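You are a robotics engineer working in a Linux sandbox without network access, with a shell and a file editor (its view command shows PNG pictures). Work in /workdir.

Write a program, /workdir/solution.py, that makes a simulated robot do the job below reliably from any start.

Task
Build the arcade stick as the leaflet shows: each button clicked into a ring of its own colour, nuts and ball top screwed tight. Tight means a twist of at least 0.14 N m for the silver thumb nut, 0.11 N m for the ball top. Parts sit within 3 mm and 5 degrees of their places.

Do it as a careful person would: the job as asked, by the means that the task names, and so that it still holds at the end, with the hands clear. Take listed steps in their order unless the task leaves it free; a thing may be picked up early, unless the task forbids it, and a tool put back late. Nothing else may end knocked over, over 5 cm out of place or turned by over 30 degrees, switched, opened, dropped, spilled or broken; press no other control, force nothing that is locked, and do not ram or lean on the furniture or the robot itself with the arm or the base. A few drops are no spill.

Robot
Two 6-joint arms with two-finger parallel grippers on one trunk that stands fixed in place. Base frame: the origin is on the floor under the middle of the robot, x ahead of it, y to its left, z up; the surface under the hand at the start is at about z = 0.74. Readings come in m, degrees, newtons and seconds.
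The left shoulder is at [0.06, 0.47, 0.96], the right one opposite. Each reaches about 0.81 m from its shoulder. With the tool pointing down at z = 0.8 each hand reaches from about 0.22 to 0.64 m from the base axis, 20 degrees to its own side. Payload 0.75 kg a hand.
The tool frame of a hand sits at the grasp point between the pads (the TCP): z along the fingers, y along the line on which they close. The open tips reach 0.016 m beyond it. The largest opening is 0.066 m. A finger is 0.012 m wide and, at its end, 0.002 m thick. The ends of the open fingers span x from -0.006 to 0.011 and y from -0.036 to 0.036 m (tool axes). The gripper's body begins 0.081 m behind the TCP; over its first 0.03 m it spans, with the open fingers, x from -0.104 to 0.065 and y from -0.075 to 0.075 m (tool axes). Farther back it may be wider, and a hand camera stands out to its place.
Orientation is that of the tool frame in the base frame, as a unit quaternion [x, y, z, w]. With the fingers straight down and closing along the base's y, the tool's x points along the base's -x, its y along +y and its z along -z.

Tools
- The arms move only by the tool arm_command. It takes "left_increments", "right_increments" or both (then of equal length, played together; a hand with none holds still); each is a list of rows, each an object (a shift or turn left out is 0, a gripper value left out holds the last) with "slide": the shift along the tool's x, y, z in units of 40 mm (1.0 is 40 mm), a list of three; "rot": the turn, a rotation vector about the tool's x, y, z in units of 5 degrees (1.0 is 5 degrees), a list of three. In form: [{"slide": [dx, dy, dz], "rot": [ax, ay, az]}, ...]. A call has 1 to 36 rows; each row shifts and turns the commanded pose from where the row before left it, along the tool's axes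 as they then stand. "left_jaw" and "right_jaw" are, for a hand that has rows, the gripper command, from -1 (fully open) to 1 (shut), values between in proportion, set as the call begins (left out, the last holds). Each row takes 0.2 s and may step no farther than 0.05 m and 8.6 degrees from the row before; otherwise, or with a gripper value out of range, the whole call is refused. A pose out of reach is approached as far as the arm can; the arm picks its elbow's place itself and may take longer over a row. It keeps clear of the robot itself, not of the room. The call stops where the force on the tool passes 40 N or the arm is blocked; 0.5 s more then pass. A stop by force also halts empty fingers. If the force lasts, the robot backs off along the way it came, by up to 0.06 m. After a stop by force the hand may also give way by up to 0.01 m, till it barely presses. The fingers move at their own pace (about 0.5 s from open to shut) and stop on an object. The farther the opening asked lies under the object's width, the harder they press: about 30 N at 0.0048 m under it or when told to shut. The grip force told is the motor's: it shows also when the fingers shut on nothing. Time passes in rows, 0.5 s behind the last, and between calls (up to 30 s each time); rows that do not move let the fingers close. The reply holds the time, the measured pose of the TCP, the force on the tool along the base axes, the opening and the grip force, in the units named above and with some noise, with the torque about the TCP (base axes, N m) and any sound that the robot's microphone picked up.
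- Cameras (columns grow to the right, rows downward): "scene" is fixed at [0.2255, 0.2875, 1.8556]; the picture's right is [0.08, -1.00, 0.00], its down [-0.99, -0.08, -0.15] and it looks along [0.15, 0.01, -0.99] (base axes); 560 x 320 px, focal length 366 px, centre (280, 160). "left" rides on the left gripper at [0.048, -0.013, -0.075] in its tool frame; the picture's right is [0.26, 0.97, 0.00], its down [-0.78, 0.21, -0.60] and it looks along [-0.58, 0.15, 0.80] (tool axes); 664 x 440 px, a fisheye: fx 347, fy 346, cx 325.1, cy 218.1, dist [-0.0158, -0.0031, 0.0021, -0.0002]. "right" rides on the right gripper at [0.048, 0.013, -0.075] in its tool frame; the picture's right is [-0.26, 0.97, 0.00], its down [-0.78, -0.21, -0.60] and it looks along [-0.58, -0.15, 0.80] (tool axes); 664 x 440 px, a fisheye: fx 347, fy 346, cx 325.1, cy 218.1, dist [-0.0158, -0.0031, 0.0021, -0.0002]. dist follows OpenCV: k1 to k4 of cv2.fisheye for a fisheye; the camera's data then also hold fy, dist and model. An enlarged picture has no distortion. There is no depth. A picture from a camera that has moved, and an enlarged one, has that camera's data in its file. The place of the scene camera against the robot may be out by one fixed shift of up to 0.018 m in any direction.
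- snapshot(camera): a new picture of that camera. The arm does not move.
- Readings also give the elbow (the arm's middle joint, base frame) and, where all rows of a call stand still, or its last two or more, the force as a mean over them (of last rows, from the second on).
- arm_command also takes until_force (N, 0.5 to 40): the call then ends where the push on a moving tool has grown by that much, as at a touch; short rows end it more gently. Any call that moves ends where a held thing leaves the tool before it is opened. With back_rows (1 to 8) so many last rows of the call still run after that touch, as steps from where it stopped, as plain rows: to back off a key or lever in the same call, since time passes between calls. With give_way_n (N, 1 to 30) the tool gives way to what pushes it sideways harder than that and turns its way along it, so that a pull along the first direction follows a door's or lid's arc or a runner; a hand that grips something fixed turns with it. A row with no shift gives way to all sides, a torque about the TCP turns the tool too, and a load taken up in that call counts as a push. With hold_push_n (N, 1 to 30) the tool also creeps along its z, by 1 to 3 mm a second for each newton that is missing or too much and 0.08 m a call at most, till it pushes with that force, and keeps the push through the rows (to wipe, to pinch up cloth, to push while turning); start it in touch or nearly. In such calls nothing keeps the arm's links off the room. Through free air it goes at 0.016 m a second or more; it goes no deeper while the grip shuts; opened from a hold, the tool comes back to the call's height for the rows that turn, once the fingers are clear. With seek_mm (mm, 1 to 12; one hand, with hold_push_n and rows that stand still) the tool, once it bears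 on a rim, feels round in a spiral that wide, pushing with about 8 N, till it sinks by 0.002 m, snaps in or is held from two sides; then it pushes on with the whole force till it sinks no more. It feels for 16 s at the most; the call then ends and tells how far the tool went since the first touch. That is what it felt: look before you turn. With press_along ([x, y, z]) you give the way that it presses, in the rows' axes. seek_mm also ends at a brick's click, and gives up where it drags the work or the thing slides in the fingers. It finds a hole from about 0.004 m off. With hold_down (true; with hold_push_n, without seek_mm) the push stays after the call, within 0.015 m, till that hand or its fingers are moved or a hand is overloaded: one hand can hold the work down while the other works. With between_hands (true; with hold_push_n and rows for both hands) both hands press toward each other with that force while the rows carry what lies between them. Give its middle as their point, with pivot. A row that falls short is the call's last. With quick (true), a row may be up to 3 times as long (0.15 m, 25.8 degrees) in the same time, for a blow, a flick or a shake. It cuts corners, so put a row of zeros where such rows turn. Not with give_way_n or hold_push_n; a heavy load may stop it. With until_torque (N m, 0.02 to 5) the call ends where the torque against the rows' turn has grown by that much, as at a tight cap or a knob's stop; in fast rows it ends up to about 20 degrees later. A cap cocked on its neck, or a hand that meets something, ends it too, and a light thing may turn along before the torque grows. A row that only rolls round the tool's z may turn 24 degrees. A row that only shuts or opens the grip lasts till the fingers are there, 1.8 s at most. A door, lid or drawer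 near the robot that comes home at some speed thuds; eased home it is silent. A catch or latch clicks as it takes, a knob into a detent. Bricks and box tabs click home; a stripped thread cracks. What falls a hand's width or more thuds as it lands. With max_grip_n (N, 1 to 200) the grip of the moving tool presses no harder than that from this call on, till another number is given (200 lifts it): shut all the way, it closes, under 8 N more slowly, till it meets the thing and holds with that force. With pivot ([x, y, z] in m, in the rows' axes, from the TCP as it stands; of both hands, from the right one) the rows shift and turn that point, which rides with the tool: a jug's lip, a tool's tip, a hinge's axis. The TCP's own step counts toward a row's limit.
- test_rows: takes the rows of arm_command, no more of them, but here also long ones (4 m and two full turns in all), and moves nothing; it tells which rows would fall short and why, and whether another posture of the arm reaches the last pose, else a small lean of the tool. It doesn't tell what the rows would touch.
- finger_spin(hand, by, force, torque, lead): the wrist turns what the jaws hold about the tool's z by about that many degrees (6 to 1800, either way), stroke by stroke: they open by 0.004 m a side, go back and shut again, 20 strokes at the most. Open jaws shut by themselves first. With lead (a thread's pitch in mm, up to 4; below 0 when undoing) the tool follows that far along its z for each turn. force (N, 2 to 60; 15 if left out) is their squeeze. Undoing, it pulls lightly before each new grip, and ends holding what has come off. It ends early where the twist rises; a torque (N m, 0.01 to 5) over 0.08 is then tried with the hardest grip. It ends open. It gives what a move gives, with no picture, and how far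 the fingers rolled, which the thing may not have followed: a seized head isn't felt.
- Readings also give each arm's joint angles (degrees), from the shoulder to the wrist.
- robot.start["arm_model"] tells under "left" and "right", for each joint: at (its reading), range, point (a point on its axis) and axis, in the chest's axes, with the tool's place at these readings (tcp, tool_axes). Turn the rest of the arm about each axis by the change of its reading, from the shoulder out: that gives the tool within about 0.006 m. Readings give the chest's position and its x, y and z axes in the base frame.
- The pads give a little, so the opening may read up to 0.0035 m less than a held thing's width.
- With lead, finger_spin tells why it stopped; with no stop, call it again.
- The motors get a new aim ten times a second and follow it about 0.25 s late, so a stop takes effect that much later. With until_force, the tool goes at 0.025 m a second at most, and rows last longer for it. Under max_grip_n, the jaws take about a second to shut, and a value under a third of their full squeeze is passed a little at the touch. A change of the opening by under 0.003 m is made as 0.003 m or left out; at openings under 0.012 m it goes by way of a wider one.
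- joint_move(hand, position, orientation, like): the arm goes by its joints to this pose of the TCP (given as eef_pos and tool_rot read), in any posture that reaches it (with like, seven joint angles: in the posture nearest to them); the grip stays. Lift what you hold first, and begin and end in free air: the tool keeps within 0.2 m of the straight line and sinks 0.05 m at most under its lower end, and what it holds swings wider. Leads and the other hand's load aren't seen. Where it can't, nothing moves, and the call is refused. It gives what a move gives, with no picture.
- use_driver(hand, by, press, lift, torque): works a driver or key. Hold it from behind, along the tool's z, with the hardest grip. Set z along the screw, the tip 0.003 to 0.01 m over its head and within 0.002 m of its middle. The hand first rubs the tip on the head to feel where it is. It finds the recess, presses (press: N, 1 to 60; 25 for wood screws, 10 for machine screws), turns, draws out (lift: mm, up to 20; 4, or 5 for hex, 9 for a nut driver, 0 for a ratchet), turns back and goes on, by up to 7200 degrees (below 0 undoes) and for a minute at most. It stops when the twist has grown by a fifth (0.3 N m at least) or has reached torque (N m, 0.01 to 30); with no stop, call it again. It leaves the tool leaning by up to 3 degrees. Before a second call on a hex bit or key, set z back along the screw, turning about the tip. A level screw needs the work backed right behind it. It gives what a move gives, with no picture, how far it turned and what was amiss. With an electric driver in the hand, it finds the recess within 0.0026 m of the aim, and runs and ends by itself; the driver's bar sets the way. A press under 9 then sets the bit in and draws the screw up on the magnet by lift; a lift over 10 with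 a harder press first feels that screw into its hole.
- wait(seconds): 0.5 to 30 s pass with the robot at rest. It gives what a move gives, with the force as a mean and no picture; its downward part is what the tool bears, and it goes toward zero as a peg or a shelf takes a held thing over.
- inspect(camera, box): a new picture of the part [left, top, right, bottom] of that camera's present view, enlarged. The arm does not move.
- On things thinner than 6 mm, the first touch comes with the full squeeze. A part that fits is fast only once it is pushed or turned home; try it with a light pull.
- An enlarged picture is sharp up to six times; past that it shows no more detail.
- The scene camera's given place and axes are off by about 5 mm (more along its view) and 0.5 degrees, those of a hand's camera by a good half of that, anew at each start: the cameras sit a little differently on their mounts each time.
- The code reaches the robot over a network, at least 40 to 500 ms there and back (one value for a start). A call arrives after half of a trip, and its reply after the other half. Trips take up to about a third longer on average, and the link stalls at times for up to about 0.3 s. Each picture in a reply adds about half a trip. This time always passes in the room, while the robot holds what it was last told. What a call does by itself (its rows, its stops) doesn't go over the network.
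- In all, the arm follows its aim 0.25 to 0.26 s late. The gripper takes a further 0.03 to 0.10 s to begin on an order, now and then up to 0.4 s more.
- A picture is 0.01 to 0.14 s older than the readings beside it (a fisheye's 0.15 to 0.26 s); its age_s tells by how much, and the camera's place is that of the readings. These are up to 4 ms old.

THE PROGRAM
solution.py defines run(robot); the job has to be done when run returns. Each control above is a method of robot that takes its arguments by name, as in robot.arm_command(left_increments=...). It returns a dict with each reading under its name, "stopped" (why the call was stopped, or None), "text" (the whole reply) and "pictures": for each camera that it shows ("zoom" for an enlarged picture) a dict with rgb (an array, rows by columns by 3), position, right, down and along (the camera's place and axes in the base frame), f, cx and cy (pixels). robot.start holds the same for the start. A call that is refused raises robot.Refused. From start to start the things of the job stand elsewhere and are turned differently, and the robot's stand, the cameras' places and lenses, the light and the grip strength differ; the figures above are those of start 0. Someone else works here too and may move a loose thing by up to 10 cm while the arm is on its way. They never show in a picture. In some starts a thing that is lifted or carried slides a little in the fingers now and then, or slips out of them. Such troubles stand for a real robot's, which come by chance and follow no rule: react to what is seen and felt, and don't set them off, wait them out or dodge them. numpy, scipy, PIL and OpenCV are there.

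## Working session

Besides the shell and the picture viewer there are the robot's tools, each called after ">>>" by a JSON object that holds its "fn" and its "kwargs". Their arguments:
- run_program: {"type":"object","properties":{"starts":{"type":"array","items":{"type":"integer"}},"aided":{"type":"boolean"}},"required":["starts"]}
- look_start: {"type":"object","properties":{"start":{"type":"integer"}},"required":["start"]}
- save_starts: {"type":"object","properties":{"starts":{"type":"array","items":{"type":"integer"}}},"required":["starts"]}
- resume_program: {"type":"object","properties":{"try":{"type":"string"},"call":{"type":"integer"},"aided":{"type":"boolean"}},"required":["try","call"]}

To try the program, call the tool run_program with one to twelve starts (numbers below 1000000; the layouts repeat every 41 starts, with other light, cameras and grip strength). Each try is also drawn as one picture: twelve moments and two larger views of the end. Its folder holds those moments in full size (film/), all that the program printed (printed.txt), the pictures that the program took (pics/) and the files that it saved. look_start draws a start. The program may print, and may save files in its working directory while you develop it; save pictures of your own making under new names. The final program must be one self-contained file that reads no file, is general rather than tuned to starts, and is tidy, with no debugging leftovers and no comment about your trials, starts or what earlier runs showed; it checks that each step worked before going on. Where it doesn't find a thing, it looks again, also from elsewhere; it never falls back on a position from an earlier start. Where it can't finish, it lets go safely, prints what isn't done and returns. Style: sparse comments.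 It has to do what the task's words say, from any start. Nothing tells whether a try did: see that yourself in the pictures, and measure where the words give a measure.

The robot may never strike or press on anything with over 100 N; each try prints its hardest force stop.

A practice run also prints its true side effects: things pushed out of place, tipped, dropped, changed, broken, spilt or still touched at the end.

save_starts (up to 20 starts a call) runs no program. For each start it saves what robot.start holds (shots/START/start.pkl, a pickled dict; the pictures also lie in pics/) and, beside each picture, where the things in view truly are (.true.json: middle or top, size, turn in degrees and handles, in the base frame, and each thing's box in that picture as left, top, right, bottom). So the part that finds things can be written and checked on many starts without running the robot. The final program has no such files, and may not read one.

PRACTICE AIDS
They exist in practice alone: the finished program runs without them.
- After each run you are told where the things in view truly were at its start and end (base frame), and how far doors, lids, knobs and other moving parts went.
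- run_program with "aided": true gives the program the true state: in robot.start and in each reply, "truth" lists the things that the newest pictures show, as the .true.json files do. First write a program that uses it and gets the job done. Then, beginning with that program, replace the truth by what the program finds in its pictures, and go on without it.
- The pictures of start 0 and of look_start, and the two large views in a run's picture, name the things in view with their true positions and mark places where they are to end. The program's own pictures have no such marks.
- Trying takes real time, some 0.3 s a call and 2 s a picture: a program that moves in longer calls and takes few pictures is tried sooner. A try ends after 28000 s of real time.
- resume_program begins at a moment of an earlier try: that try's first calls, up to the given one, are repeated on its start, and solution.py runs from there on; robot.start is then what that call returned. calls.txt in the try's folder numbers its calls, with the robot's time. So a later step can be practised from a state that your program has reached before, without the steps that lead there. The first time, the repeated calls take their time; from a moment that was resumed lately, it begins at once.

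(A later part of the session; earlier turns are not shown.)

View /workdir/pics/v.png

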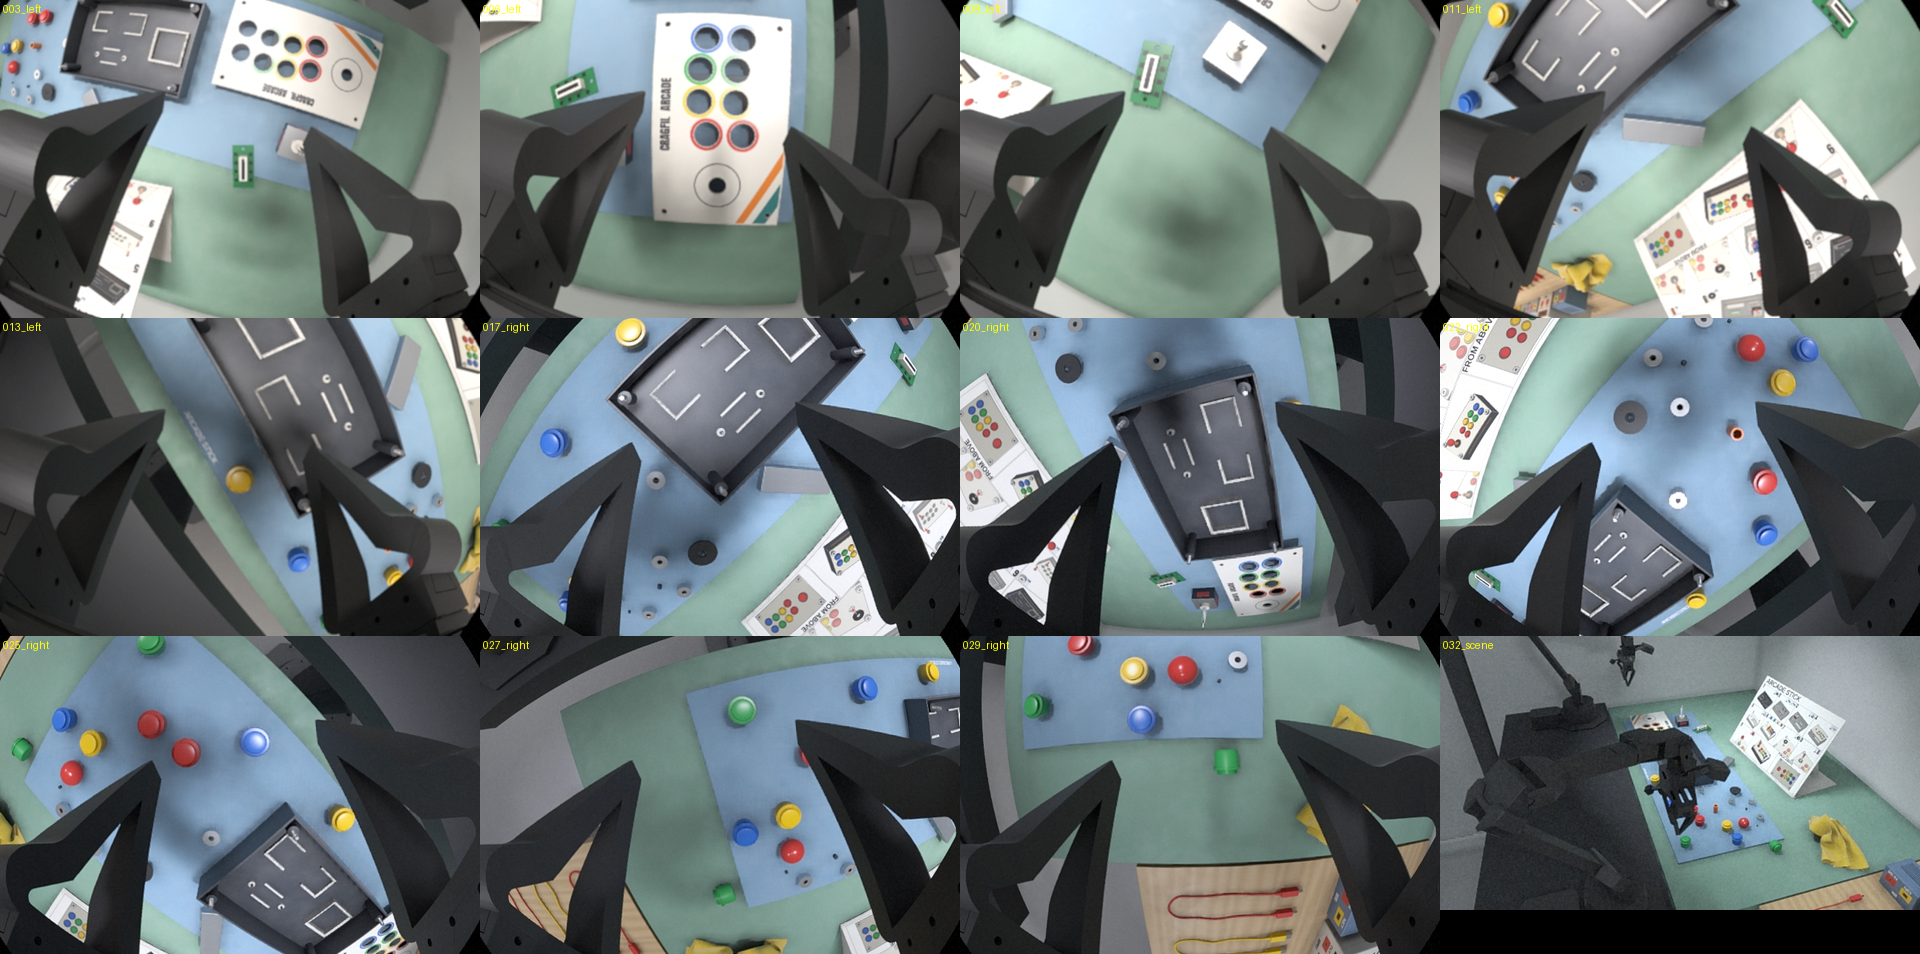

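```bash
cd /workdir; ls; wc -l src/*.py dev/*.py
```

```text
__pycache__
dev
pics
runs
shots
solution.py
src
start0
  115 src/a_geom.py
  298 src/b_view.py
   70 src/c_models.py
  177 src/d_kin.py
   94 src/e_arm.py
   79 src/f_bench.py
   33 dev/an8.py
   26 dev/an8b.py
   15 dev/an8c.py
   29 dev/an8d.py
   26 dev/an8e.py
   12 dev/an9.py
   13 dev/an9b.py
   51 dev/ba.py
   12 dev/ba2.py
   32 dev/ba3.py
   33 dev/ba4.py
   25 dev/bal.py
   74 dev/base0.py
   13 dev/cal0.py
   37 dev/core.py
   52 dev/finger.py
   21 dev/fric.py
   11 dev/fric2.py
   23 dev/logged.py
   23 dev/mock.py
   20 dev/mont.py
   46 dev/t_err.py
   20 dev/t_servo.py
   16 dev/t_servo2.py
   16 dev/t_survey.py
   13 dev/util.py
 1525 total
```

```bash
cd /workdir; cat src/a_geom.py src/b_view.py
```

```text
"""Builds the arcade stick with two soft arms, guided by model fits in the cameras' pictures."""
import itertools

import cv2
import numpy as np
from scipy.linalg import block_diag
from scipy.spatial import ConvexHull
from scipy.spatial.transform import Rotation

MM = 1e-3
DEG = np.pi / 180
UP = np.array([0.0, 0.0, 1.0])
DOWN = np.diag([-1.0, 1.0, -1.0])
HANDS = ("left", "right")


# ---------------------------------------------------------------- geometry

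def unit(v):
    v = np.asarray(v, float)
    return v / np.maximum(np.linalg.norm(v, axis=-1, keepdims=True), 1e-12)


def norm(v):
    return float(np.linalg.norm(v))


def rot(vector):
    return cv2.Rodrigues(np.asarray(vector, float))[0]


def rotvec(R):
    return Rotation.from_matrix(R[:3, :3]).as_rotvec()


def rot_y(a):
    c, s = np.cos(a), np.sin(a)
    return np.array([[c, 0, s], [0, 1, 0], [-s, 0, c]])


def rot_z(a):
    c, s = np.cos(a), np.sin(a)
    return np.array([[c, -s, 0], [s, c, 0], [0, 0, 1]])


def wrap(a, period=2 * np.pi):
    return (a + period / 2) % period - period / 2


def frame(p=(0, 0, 0), R=None):
    T = np.eye(4)
    T[:3, 3] = p
    if R is not None:
        T[:3, :3] = R
    return T


def inv(T):
    return frame(-T[:3, :3].T @ T[:3, 3], T[:3, :3].T)


def apply(T, P):
    return np.asarray(P, float) @ T[:3, :3].T + T[:3, 3]


def nudged(T, step):
    """T shifted by step[:3] and turned about its own origin by step[3:], in outer axes."""
    return frame(T[:3, 3] + step[:3], rot(step[3:]) @ T[:3, :3])


def gap(T, T0):
    """The step that nudges T0 onto T."""
    return np.r_[T[:3, 3] - T0[:3, 3], rotvec(T[:3, :3] @ T0[:3, :3].T)]


def lifted(T, height):
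    return frame(T[:3, 3] + height * UP, T[:3, :3])


def yaw_of(T):
    return np.arctan2(T[1, 0] - T[0, 1], T[0, 0] + T[1, 1])


def tilt_of(T):
    return np.arccos(np.clip(T[2, 2], -1, 1))


def swing(a, b):
    """The shortest rotation that takes direction a to direction b."""
    axis = np.cross(a, b)
    if norm(axis) < 1e-9:
        axis = np.cross(a, [0.36, 0.48, 0.8])
    return rot(unit(axis) * np.arctan2(norm(np.cross(a, b)), np.dot(a, b)))


def skew(v):
    return np.array([[0, -v[2], v[1]], [v[2], 0, -v[0]], [-v[1], v[0], 0]])


def spread(*sigmas):
    return np.diag(np.square(sigmas))


def camera_frame(picture):
    axes = np.c_[picture["right"], picture["down"], picture["along"]]
    return frame(picture["position"], Rotation.from_matrix(axes).as_matrix())


def tool_frame(reply, hand):
    return frame(reply[hand + "_eef_pos"], Rotation.from_quat(reply[hand + "_tool_rot"]).as_matrix())


def ring(count):
    a = np.arange(count) * 2 * np.pi / count
    return np.c_[np.cos(a), np.sin(a), np.zeros(count)]


# ---------------------------------------------------------------- pictures and model fits

class View:
    """A picture, its lens, the camera's place T and the solids that may block its sight."""

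    def __init__(self, picture, T, blockers=()):
        self.rgb = np.asarray(picture["rgb"])
        self.T = T
        self.blockers = list(blockers)
        self.size = np.array(self.rgb.shape[1::-1])
        self.focal = np.array([picture["f"], picture.get("fy", picture["f"])], float)
        self.centre = np.array([picture["cx"], picture["cy"]], float) - 0.5
        self.dist = np.asarray(picture["dist"], float) if picture.get("model") == "fisheye" else None
        self.blurs = {}

    @property
    def eye(self):
        return self.T[:3, 3]

    def warp(self, angle):
        return angle * np.polyval(np.r_[self.dist[::-1], 1.0], angle * angle)

    def project(self, P):
        q = (np.asarray(P, float) - self.eye) @ self.T[:3, :3]
        if self.dist is None:
            return self.centre + self.focal * q[..., :2] / np.maximum(q[..., 2:], 1e-4)
        r = np.hypot(q[..., 0], q[..., 1]) + 1e-12
        return self.centre + self.focal * q[..., :2] * (self.warp(np.arctan2(r, q[..., 2])) / r)[..., None]

    def rays(self, uv):
        xy = (np.asarray(uv, float) - self.centre) / self.focal
        depth = np.ones(xy.shape[:-1])
        if self.dist is not None:
            r = np.linalg.norm(xy, axis=-1) + 1e-12
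            angle = r
            for _ in range(3):
                angle = angle + r - self.warp(angle)
            depth = r / np.tan(angle)
        return unit(np.concatenate([xy, depth[..., None]], -1)) @ self.T[:3, :3].T

    def on_level(self, uv, z):
        rays = self.rays(uv)
        return self.eye + rays * ((z - self.eye[2]) / np.minimum(rays[..., 2:], -1e-3))

    def scale(self, point):
        """Pixels per metre at a point."""
        return self.focal[0] / norm(point - self.eye)

    def box_round(self, point, size):
        half = np.clip(size / 2 * self.scale(point), 12, self.size[1] / 2 - 1)
        middle = np.clip(self.project(point), half, self.size - 1 - half)
        return np.round(np.r_[middle - half, middle + half]).astype(int).tolist()

    def inside(self, uv, margin=3):
        ok = np.all((uv > margin) & (uv < self.size - 1 - margin), -1)
        if self.dist is not None:
            ok &= np.linalg.norm(uv - self.size / 2, axis=-1) < 0.53 * self.size[0]
        return ok

    def sees(self, P):
        ok = self.inside(self.project(P))
        for shape, T in self.blockers:
            back = inv(T)
            ok[ok] = ~shape.hides(apply(back, self.eye), apply(back, P[ok]))
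        return ok

    def sample(self, uv, blur=1.0):
        blur = 2 ** (round(2 * np.log2(max(blur, 0.7))) / 2)
        if blur not in self.blurs:
            self.blurs[blur] = cv2.GaussianBlur(self.rgb.astype(np.float32), (0, 0), blur)
        flat = np.asarray(uv, np.float32).reshape(-1, 2)
        grid = np.resize(flat, (len(flat) // 512 + 1, 512, 2))
        out = cv2.remap(self.blurs[blur], grid, None, cv2.INTER_LINEAR, borderMode=cv2.BORDER_REPLICATE)
        return out.reshape(-1, 3)[:len(flat)].reshape(np.shape(uv)[:-1] + (3,))

    def edges_across(self, uv, normal, reach, polarity, keep=3):
        """Offsets along each normal to the strongest edges within reach, and their contrasts."""
        step = max(1.0, reach / 8)
        count = int(np.ceil(reach / step)) + 2
        along = normal[:, ::-1] * [1, -1]
        grid = (uv[:, None, None] + normal[:, None, None] * (np.arange(-count, count + 1) * step)[:, None, None]
                + along[:, None, None] * (np.arange(-2, 3) * 1.3 * step)[:, None])
        colour = np.sqrt(self.sample(grid, 0.9 * step) + 6)
        across = (colour[:, 2:] - colour[:, :-2]).mean(2)
        sideways = (colour[:, 1:-1, 3:] - colour[:, 1:-1, :2]).mean(2) * 2 / 3.9
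        strength = np.linalg.norm(across, axis=-1)
        mid, before, after = strength[:, 1:-1], strength[:, :-2], strength[:, 2:]
        contrast = mid - 1.5 * np.linalg.norm(sideways, axis=-1)[:, 1:-1]
        wrong_way = polarity[:, None] * across.sum(-1)[:, 1:-1] > 0
        contrast[(mid < before) | (mid <= after) | wrong_way] = 0
        fine = 0.5 * (before - after) / np.minimum(before - 2 * mid + after, -1e-6)
        offsets = (np.arange(2 - count, count - 1) + np.clip(fine, -0.5, 0.5)) * step
        best = np.argsort(-contrast, 1)[:, :keep]
        return np.take_along_axis(offsets, best, 1), np.maximum(np.take_along_axis(contrast, best, 1), 0)


class Hull:
    """A convex solid, from its corners in mm."""

    def __init__(self, corners):
        self.corners = np.asarray(corners, float) * MM
        planes = np.unique(ConvexHull(self.corners).equations.round(7), axis=0)
        self.normals, self.offsets = planes[:, :3], planes[:, 3]

    def hides(self, eye, P, skin):
        start = P @ self.normals.T + self.offsets + skin
        rate = (eye - P) @ self.normals.T
        t = -start / np.where(np.abs(rate) < 1e-12, 1e-12, rate)
        enter = np.where(rate < 0, t, 0).max(1, initial=0)
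        return enter < np.where(rate < 0, 1, t).min(1, initial=1)


def box_corners(x, y, z):
    return np.array(list(itertools.product(x, y, z)), float)


class Shape:
    """Edges and solids of a rigid thing, given in mm in its own axes.

    Every edge sample has a direction to the outside and a polarity: 1 where the inside is known
    to be the brighter side, -1 where it is the darker one, else 0."""

    def __init__(self, pitch=2.0, skin=0.15):
        self.pitch, self.skin = pitch, skin * MM
        self.solids, self.rounds, self.balls = [], [], []
        self.samples = np.zeros((0, 10))

    def add(self, points, tangents, outward, polarity):
        block = np.zeros((len(points), 10))
        block[:, :3], block[:, 3:6], block[:, 6:9], block[:, 9] = points * MM, tangents, outward, polarity
        self.samples = np.vstack([self.samples, block])
        return self

    def line(self, a, b, outward=(0, 0, 0), polarity=0):
        a, b = np.array(a, float), np.array(b, float)
        count = max(1, round(norm(b - a) / self.pitch))
        return self.add(a + np.outer((np.arange(count) + 0.5) / count, b - a), unit(b - a), outward, polarity)

    def rect(self, x, y, z, polarity=0):
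        for side, out in enumerate((-1, 1)):
            self.line((x[side], y[0], z), (x[side], y[1], z), (out, 0, 0), polarity)
            self.line((x[0], y[side], z), (x[1], y[side], z), (0, out, 0), polarity)
        return self

    def block(self, x, y, z):
        self.solids.append(Hull(box_corners(x, y, z)))
        return self

    def box(self, x, y, z, foot=True):
        for a, b in itertools.product(x, y):
            self.line((a, b, z[0]), (a, b, z[1]))
        if foot:
            self.rect(x, y, z[0])
        return self.rect(x, y, z[1]).block(x, y, z)

    def circle(self, radius, z, at=(0, 0), polarity=0):
        out = ring(max(12, round(2 * np.pi * radius / self.pitch)))
        return self.add(out * radius + (*at, z), np.cross(UP, out), out, polarity)

    def cylinder(self, radius, z, at=(0, 0), rims=(0, 1), top_radius=None):
        radii = (radius, top_radius or radius)
        self.solids.append(Hull(np.vstack([ring(24) * r + (*at, h) for r, h in zip(radii, z)])))
        self.rounds.append((np.array(radii) * MM, np.array(z) * MM, np.array([*at, 0]) * MM))
        for end in rims:
            self.circle(radii[end], z[end], at)
        return self

    def ball(self, radius, z):
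        self.balls.append((radius * MM, z * MM * UP))
        self.solids.append(Hull(np.vstack([(ring(12) * np.cos(a) + np.sin(a) * UP) * radius + z * UP
                                           for a in np.linspace(-1.4, 1.4, 7)])))
        return self

    def hides(self, eye, P):
        hidden = np.zeros(len(P), bool)
        for solid in self.solids:
            hidden |= solid.hides(eye, P, self.skin)
        return hidden

    def outline(self, eye):
        """The edge samples that an eye at this place can see."""
        parts = [self.samples]
        for radii, z, at in self.rounds:
            flat = (eye - at) * [1, 1, 0]
            count = max(2, round((z[1] - z[0]) / MM / self.pitch))
            share = (np.arange(count) + 0.5) / count
            cosine = (radii[0] + (radii[1] - radii[0]) * (eye[2] - z[0]) / (z[1] - z[0])) / max(norm(flat), 1e-6)
            for side in (-1, 1) if abs(cosine) < 0.9 else ():
                out = rot_z(side * np.arccos(cosine)) @ unit(flat)
                a, b = (at + out * r + h * UP for r, h in zip(radii, z))
                parts.append(np.c_[a + np.outer(share, b - a), np.tile([*unit(b - a), *out, 0], (count, 1))])
        for radius, at in self.balls:
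            towards, sine = unit(eye - at), radius / norm(eye - at)
            out = ring(round(2 * np.pi * radius / MM / self.pitch)) @ swing(UP, towards).T
            points = at + radius * (sine * towards + np.sqrt(1 - sine ** 2) * out)
            parts.append(np.c_[points, np.cross(towards, out), out, np.zeros(len(out))])
        samples = np.vstack(parts)
        return samples[~self.hides(eye, samples[:, :3])]


class Fit:
    """A shape's fitted place, what the picture told about it, and the share of its edges found."""

    def __init__(self, T, information=None, score=0.0, count=0):
        self.T, self.score, self.count = T, score, count
        self.information = np.zeros((6, 6)) if information is None else information


def visible_edges(view, shape, T):
    samples = shape.outline(apply(inv(T), view.eye))
    samples = samples[view.sees(apply(T, samples[:, :3]))]
    P = apply(T, samples[:, :3])
    uv = view.project(P)
    tangent = view.project(P + 1e-4 * samples[:, 3:6] @ T[:3, :3].T) - uv
    normal = unit(tangent[:, ::-1] * [1, -1])
    outward = np.sum((view.project(P + 1e-4 * samples[:, 6:9] @ T[:3, :3].T) - uv) * normal, 1)
    return samples[:, :3], uv, normal, samples[:, 9] * np.sign(outward)


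def fit_shape(view, shape, T, covariance, reach, prior=None):
    """Moves a shape from T onto the picture's edges, searching `reach` metres to either side."""
    prior = T if prior is None else prior
    stiffness = np.linalg.inv(covariance)
    scale = view.scale(T[:3, 3])
    noise = max(0.6, 0.12 * MM * scale)
    reach, finest = reach * scale, 4 * noise
    reaches = [max(reach * 0.6 ** k, finest) for k in range(max(0, int(np.log(reach / finest) / 0.51)) + 3)]
    for reach in reaches:
        points, uv, normal, polarity = visible_edges(view, shape, T)
        if len(points) < 8:
            return Fit(T)
        offsets, contrast = view.edges_across(uv, normal, reach, polarity)
        trust = np.clip((contrast - 0.06) / 0.35, 0, 1) * (0.5 + 0.5 * contrast / (contrast.max(1, keepdims=True) + 1e-6))
        rows = np.arange(len(points))
        for width in (0.6 * reach, 0.4 * reach, 0.3 * reach):
            P = apply(T, points)
            now = view.project(P)
            misses = offsets - np.sum((now - uv) * normal, 1)[:, None]
            weights = trust / (1 + (misses / width) ** 2) ** 2
            pick = weights.argmax(1)
            miss, weight = misses[rows, pick], weights[rows, pick]
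            slope = np.stack([np.sum((view.project(P + 1e-5 * e) - now) * normal, 1) for e in np.eye(3)], 1) / 1e-5
            J = np.c_[slope, np.cross(P - T[:3, 3], slope)]
            weighted = J.T * weight / (width ** 2 * max(1.0, len(points) / 60))
            information = weighted @ J
            T = nudged(T, np.linalg.solve(information + stiffness, weighted @ miss - stiffness @ gap(T, prior)))
    return Fit(T, information, float(weight.mean()), len(points))


class Plan:
    """A picture laid flat on the level of a point, `half` metres to each side, for template searches."""

    def __init__(self, view, middle, half, grain):
        self.view, self.grain = view, grain
        self.shape = tuple(2 * np.ceil(np.broadcast_to(half, 2) / grain).astype(int) + 1)
        self.origin = middle - np.r_[np.array(self.shape) // 2 * grain, 0]
        self.points = self.origin + grain * np.stack([*np.indices(self.shape), np.zeros(self.shape)], -1)
        self.rgb = view.sample(view.project(self.points), 0.5 * grain * view.scale(middle))
        coarse = self.points[::3, ::3]
        seen = view.sees(coarse.reshape(-1, 3)).reshape(coarse.shape[:2]).astype(np.uint8)
        self.seen = cv2.erode(cv2.resize(seen, self.shape[::-1], interpolation=cv2.INTER_NEAREST), np.ones((5, 5))) > 0
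        self.responses = None

    def edge_responses(self):
        if self.responses is None:
            dx, dy = np.gradient(cv2.GaussianBlur(np.sqrt(self.rgb + 6), (0, 0), 0.8), axis=(0, 1))
            across = np.array([np.linalg.norm(dx * c + dy * s, axis=-1) for c, s, _ in ring(16)[:8]], np.float32)
            strength = np.clip((2 * across - 2.5 * np.roll(across, 4, 0) - 0.08) / 0.5, 0, 1)
            strength = np.array([cv2.GaussianBlur(cv2.dilate(s, np.ones((3, 3))), (0, 0), 0.8) for s in strength])
            self.responses = (strength - 0.5 * strength.mean(0)) * self.seen
        return self.responses

    def match(self, shape, T):
        """For each cell, how well the edges of a shape that is turned like T and stands there agree."""
        samples = shape.outline(apply(inv(T), self.view.eye))
        samples = samples[::len(samples) // 250 + 1]
        rays = [apply(T, samples[:, :3] + d * samples[:, 3:6]) - self.view.eye for d in (0, 1e-4)]
        a, b = (self.view.eye + r * (self.origin[2] - self.view.eye[2]) / r[:, 2:] for r in rays)
        bins = np.round(np.arctan2(b[:, 0] - a[:, 0], a[:, 1] - b[:, 1]) * 8 / np.pi).astype(int) % 8
        cells = np.round((a - T[:3, 3])[:, :2] / self.grain).astype(int)
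        pad = np.abs(cells).max()
        responses = np.pad(self.edge_responses(), ((0, 0), (pad, pad), (pad, pad)))
        total = np.zeros(self.shape, np.float32)
        for k, (i, j) in zip(bins, cells + pad):
            total += responses[k, i:i + self.shape[0], j:j + self.shape[1]]
        return total / len(cells)

    def best_places(self, shape, poses, span, count=3):
        """The best few of the poses, each shifted on the level by up to `span`."""
        found = []
        for T in poses:
            score = self.match(shape, T)
            score[np.linalg.norm(self.points[..., :2] - T[:2, 3], axis=-1) > span] = 0
            peaks = np.argwhere((score >= cv2.dilate(score, np.ones((7, 7)))) & (score > 0.6 * score.max()))
            found += [(score[i, j], frame([*self.points[i, j, :2], T[2, 3]], T[:3, :3])) for i, j in peaks]
        return [T for _, T in sorted(found, key=lambda item: -item[0])[:count]]
```

```bash
cd /workdir; cat src/c_models.py src/d_kin.py
```

```text
# ---------------------------------------------------------------- the hand and the parts (mm)

FINGER_TIP = [(8.6, 0, 16), (-1.35, 0, 16), (8.6, 2, 16), (-1.35, 2, 16)]
FINGER_WAIST = [(15.8, 3.6, -20), (-14.2, 3.6, -20), (15.8, 17.8, -20), (-14.2, 17.8, -20)]
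FINGER_BASE = [(x, y, z) for x, z in ((16, -20), (-15, -20), (28, -33), (32, -45), (30, -81), (-30, -81))
               for y in (4 - z / 20, 28)]


def fingers(width, grow=0.0):
    """The two fingers at an opening, in the tool's axes."""
    shape = Shape(pitch=1.0, skin=0.15 - grow)
    for side in (-1, 1):
        def at(points):
            return (np.array(points, float) + (0, width / MM / 2, 0)) * (1, side, 1)
        shape.solids += [Hull(at(FINGER_TIP + FINGER_WAIST)), Hull(at(FINGER_BASE))]
        near, far, outer, far_base, outer_base = at(FINGER_TIP[:3] + [(-21.3, 5.56, -40), FINGER_WAIST[2]])
        shape.line(near, far, (0, -side, 0), -1).line(far, far_base, (0, -side, 0), -1)
        shape.line(outer, outer_base, (1, 0, 1), -1)
    return shape


HAND_BODY = np.array([(x, side * y, z) for side in (-1, 1) for x, y, z in (
    (-104, 35, -81), (-140, 35, -150), (78, 35, -58), (90, 35, -95), (-30, 75, -81), (30, 75, -81))]) * MM

RIM, FLOOR, PANEL_TOP = 50, 4, 54
STUDS = [(-66, 116), (66, 116), (-66, -116), (66, -116)]
SHAFT, WEIGHT_SEAT, BOARD_SEAT = (0, 78), (-33, -40), (34, -40)
RINGS = [(15, 16), (-27, 16), (25, -22), (-17, -22), (25, -60), (-17, -60), (19, -98), (-23, -98)]


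def rib(shape, a, b, inward, top, thickness, bevel):
    """A white rib on the case's floor, from the line a-b of its inner face."""
    a, b, inward = (np.array([*v, 0.0]) for v in (a, b, inward))
    profile = [inward * u + UP * z for u, z in
               ((0, top - bevel), (-thickness, top), (-bevel, top), (0, FLOOR), (-thickness, FLOOR))]
    shape.solids.append(Hull([end + corner for end in (a, b) for corner in profile]))
    shape.line(a + profile[0], b + profile[0], inward, 1).line(a + profile[1], b + profile[1], -inward, 1)


def case_shape():
    shape = Shape(pitch=3).rect((-80, 80), (-130, 130), RIM).rect((-80, 80), (-130, 130), 0, -1)
    (px, py), (wx, wy), (bx, by) = SHAFT, WEIGHT_SEAT, BOARD_SEAT
    for s in (-1, 1):
        shape.block((s * 80, s * 77), (-130, 130), (0, RIM)).block((-80, 80), (s * 130, s * 127), (0, RIM))
        rib(shape, (px + s * 26.4, py - 26.4), (px + s * 26.4, py + 26.4), (-s, 0), 16, 4.2, 2.1)
        rib(shape, (px - 26.4, py + s * 26.4), (px + 26.4, py + s * 26.4), (0, -s), 16, 4.2, 2.1)
        rib(shape, (wx - 17.6, wy + s * 55.6), (wx + 17.6, wy + s * 55.6), (0, -s), 9.8, 3.2, 1.6)
        rib(shape, (bx + s * 12, by - 20), (bx + s * 12, by + 20), (-s, 0), 7.7, 3, 0)
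        shape.circle(5, 7.7, (bx, by + s * 33), 1)
        for t in (-1, 1):
            rib(shape, (wx + s * 17.6, wy + t * 20), (wx + s * 17.6, wy + t * 55.6), (-s, 0), 9.8, 3.2, 1.6)
            shape.line((s * 80, t * 130, 2), (s * 80, t * 130, RIM))
    for at in STUDS:
        shape.cylinder(3, (RIM, 65), at, rims=())
        shape.solids.append(Hull([(*(r[:2] * 7 + at), z) for r in ring(8) for z in (FLOOR, RIM)]))
    return shape


def panel_shape():
    shape = Shape(pitch=2.5).rect((-80, 80), (-130, 130), 4, 1).rect((-80, 80), (-130, 130), 0)
    for at in RINGS:
        shape.circle(18.5, 4, at, -1).circle(15.8, 4, at, 1)
    for at in STUDS:
        shape.circle(3.3, 4, at, -1)
    return shape.circle(10, 4, SHAFT, -1).block((-80, 80), (-130, 130), (0, 4))


CASE, PANEL = case_shape(), panel_shape()


# ---------------------------------------------------------------- kinematics

class Chain:
    """The six joints of one arm: shoulder yaw and pitch, elbow, and a spherical wrist."""

    def __init__(self, start, hand):
        model = start["arm_model"][hand]
        moving = [0, 1, 3, 4, 5, 6]
        points = np.array(model["point"])
        self.side = np.sign(model["axis"][0][2])
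        self.shoulder = points[1] + start["chest position"]
        self.limits = np.array(model["range"])[moving] * DEG
        q = np.array(model["at"])[moving] * DEG
        upper = (rot_z(self.side * q[0]) @ rot_y(q[1])).T @ (points[3] - points[1])
        self.upper = upper * [1, 0, 1]
        self.fore = norm(points[5] - points[3])
        self.hand = norm(model["tcp"] - points[5])

    def links(self, q):
        """The tool's frame, and a point on and the direction of each joint's axis."""
        s = self.side
        R1 = rot_z(s * q[0])
        elbow = self.shoulder + R1 @ rot_y(q[1]) @ self.upper
        R3 = R1 @ rot_y(q[1] + q[2])
        wrist = elbow + self.fore * R3[:, 2]
        R5 = R3 @ rot_z(s * q[3]) @ rot_y(q[4])
        points = np.array([self.shoulder, self.shoulder, elbow, wrist, wrist, wrist])
        axes = np.array([s * UP, R1[:, 1], R1[:, 1], s * R3[:, 2], R5[:, 1], s * R5[:, 2]])
        return frame(wrist + self.hand * R5[:, 2], R5 @ rot_z(s * q[5])), points, axes

    def forward(self, q):
        return self.links(q)[0]

    def gravity(self, q, load=0.0):
        """Rough torques that the links' weight and a load in kg put on the joints."""
        T, points, axes = self.links(q)
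        middles = np.array([points[1] + points[2], points[2] + points[3], points[3] + T[:3, 3], 2 * T[:3, 3]]) / 2
        masses = np.array([0.8, 0.9, 0.9, load]) * (np.arange(4) >= np.array([0, 0, 1, 1, 2, 2])[:, None])
        moments = masses @ middles - masses.sum(1)[:, None] * points
        return 9.81 * (axes[:, 1] * moments[:, 0] - axes[:, 0] * moments[:, 1])

    def inverse(self, T, spare=0.0):
        """Elbow-up joint angles for a pose; None where less than `spare` of the reach would be left."""
        d = T[:3, 3] - self.hand * T[:3, 2] - self.shoulder
        a, b, c = norm(self.upper), self.fore, norm(d)
        if spare and not 0.1 < c < a + b - spare:
            return None
        c = min(c, a + b - 1e-6)
        bend = np.arctan2(self.upper[0], self.upper[2])
        yaw = np.arctan2(d[1], d[0])
        pitch = np.arctan2(np.hypot(d[0], d[1]), d[2]) - np.arccos((a * a + c * c - b * b) / (2 * a * c)) - bend
        elbow = np.arccos((c * c - a * a - b * b) / (2 * a * b)) + bend
        W = (rot_z(yaw) @ rot_y(pitch + elbow)).T @ T[:3, :3]
        q = np.array([self.side * yaw, pitch, elbow, self.side * np.arctan2(W[1, 2], W[0, 2]),
                      np.arccos(np.clip(W[2, 2], -1, 1)), self.side * np.arctan2(W[2, 1], -W[2, 0])])
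        return q

    def between(self, q0, q1, shares):
        """Joint angles along a way that keeps the tool's height and its distance from the shoulder even."""
        ends = []
        for q in (q0, q1):
            T = self.forward(q)
            d = T[:3, 3] - self.shoulder
            azimuth = np.arctan2(d[1], d[0])
            ends.append(np.r_[azimuth, np.hypot(d[0], d[1]), d[2], rot_z(-azimuth) @ T[:3, 2], q[5]])
        way = []
        for share in shares:
            azimuth, radius, height, *axis, roll = ends[0] + share * (ends[1] - ends[0])
            R = rot_z(azimuth)
            T = frame(self.shoulder + R @ [radius, 0, height], R @ swing(-UP, unit(axis)) @ DOWN)
            way.append(np.r_[self.inverse(T)[:5], roll])
        return way

    def allows(self, q, spare):
        margin = 2 * DEG + spare * 3
        return bool(np.all((q > self.limits[:, 0] + margin) & (q < self.limits[:, 1] - margin)))


class Landmark:
    """A thing at rest whose place T is estimated along with the arms' errors."""

    def __init__(self, T, covariance):
        self.T, self.prior, self.stiffness = T, T, np.linalg.inv(covariance)


class Geometry:
    """Where an arm's tool and camera truly are for given joint readings."""

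    SPREAD = np.r_[3 * MM, 3 * MM, 3 * MM, np.array([0.5, 0.5, 0.1]) * DEG,
                   np.array([2, 1.5, 1.5, 4, 2, 2]) * DEG,
                   np.array([0.001, 0.08, 0.1, 0.4, 0.3, 0.001]) * DEG,
                   4 * MM, 4 * MM, 4 * MM, np.full(3, 0.3 * DEG)]

    def __init__(self, chain, mount):
        self.chain, self.given_mount = chain, mount
        self.set(np.zeros(24))

    def set(self, errors):
        self.errors = errors
        self.base = nudged(frame(self.chain.shoulder), errors[:6]) @ frame(-self.chain.shoulder)
        self.mount = nudged(self.given_mount, errors[18:])

    def true_joints(self, q, load):
        return q + self.errors[6:12] + self.errors[12:18] * self.chain.gravity(q, load)

    def tool(self, q, load=0.0):
        return self.base @ self.chain.forward(self.true_joints(q, load))

    def joints(self, T, load=0.0, spare=0.002):
        """The readings at which the tool is truly at T, or None."""
        q = self.chain.inverse(inv(self.base) @ T, spare)
        if q is not None:
            q = 2 * q - self.true_joints(q - self.errors[6:12], load) - self.errors[6:12]
            return q if self.chain.allows(q, spare) else None

    def slopes(self, q, point):
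        """How a place that is seen at a point shifts and turns with each error."""
        T, points, axes = self.chain.links(self.true_joints(q, 0.0))

        def turns(directions, origins):
            return np.vstack([np.cross(directions, point - origins).T, directions.T])

        joints, shifts = turns(axes, points), np.eye(6)[:, :3]
        return np.hstack([shifts, turns(np.eye(3), points[0]), joints, joints * self.chain.gravity(q),
                          shifts @ T[:3, :3], turns(T[:3, :3].T, apply(T, self.mount[:3, 3]))])


class Calibration:
    """Least squares over all sightings for both arms' errors and the landmarks' places."""

    FLOOR = spread(*[0.25 * MM] * 3, *[0.08 * DEG] * 3)

    def __init__(self, geometries):
        self.geometries, self.landmarks, self.sightings = list(geometries), [], []
        self.covariance = np.diag(np.tile(Geometry.SPREAD, 2) ** 2)

    def add(self, geometry, view, fit, landmark=None):
        """Takes in a fit of a landmark or, without one, of the hand's own fingers."""
        floor = self.FLOOR * (1.0 if landmark else 0.1)
        information = fit.information @ np.linalg.inv(np.eye(6) + floor @ fit.information)
        self.sightings.append((geometry, view.q, inv(view.T) @ fit.T, information, landmark))
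        if landmark and landmark not in self.landmarks:
            self.landmarks.append(landmark)
        for doubt in (0.0, 0.02, 0.05) if len(self.sightings) < 25 else (0.02,):
            self.improve(doubt)

    def columns(self, geometry, landmark=None):
        own = 24 * self.geometries.index(geometry) + np.arange(24)
        return np.r_[own, 48 + 6 * self.landmarks.index(landmark) + np.arange(6)] if landmark else own

    def improve(self, doubt):
        A = block_diag(*[np.diag(Geometry.SPREAD ** -2.0)] * 2, *[mark.stiffness for mark in self.landmarks])
        b = -A @ np.concatenate([g.errors for g in self.geometries] + [gap(m.T, m.prior) for m in self.landmarks])
        for geometry, q, seen, information, landmark in self.sightings:
            tool = geometry.tool(q)
            apparent = tool @ geometry.mount @ seen
            miss, J = gap(apparent, landmark.T if landmark else tool), geometry.slopes(q, apparent[:3, 3])
            J = np.hstack([J, -np.eye(6)]) if landmark else J * (np.arange(24) >= 18)
            weighted = J.T @ information / (1 + doubt * miss @ information @ miss)
            columns = self.columns(geometry, landmark)
            A[np.ix_(columns, columns)] += weighted @ J
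            b[columns] -= weighted @ miss
        self.covariance = np.linalg.inv(A)
        step = self.covariance @ b
        for k, geometry in enumerate(self.geometries):
            geometry.set(geometry.errors + step[24 * k:24 * k + 24])
        for landmark, change in zip(self.landmarks, step[48:].reshape(-1, 6)):
            landmark.T = nudged(landmark.T, change)

    def doubt(self, geometry, q, point, landmark=None):
        """The covariance of where something at a point will seem to be in that hand's picture."""
        J = geometry.slopes(q, point)
        landmark = landmark if landmark in self.landmarks else None
        J, columns = np.hstack([J, -np.eye(6)]) if landmark else J, self.columns(geometry, landmark)
        return J @ self.covariance[np.ix_(columns, columns)] @ J.T + 4 * self.FLOOR
```

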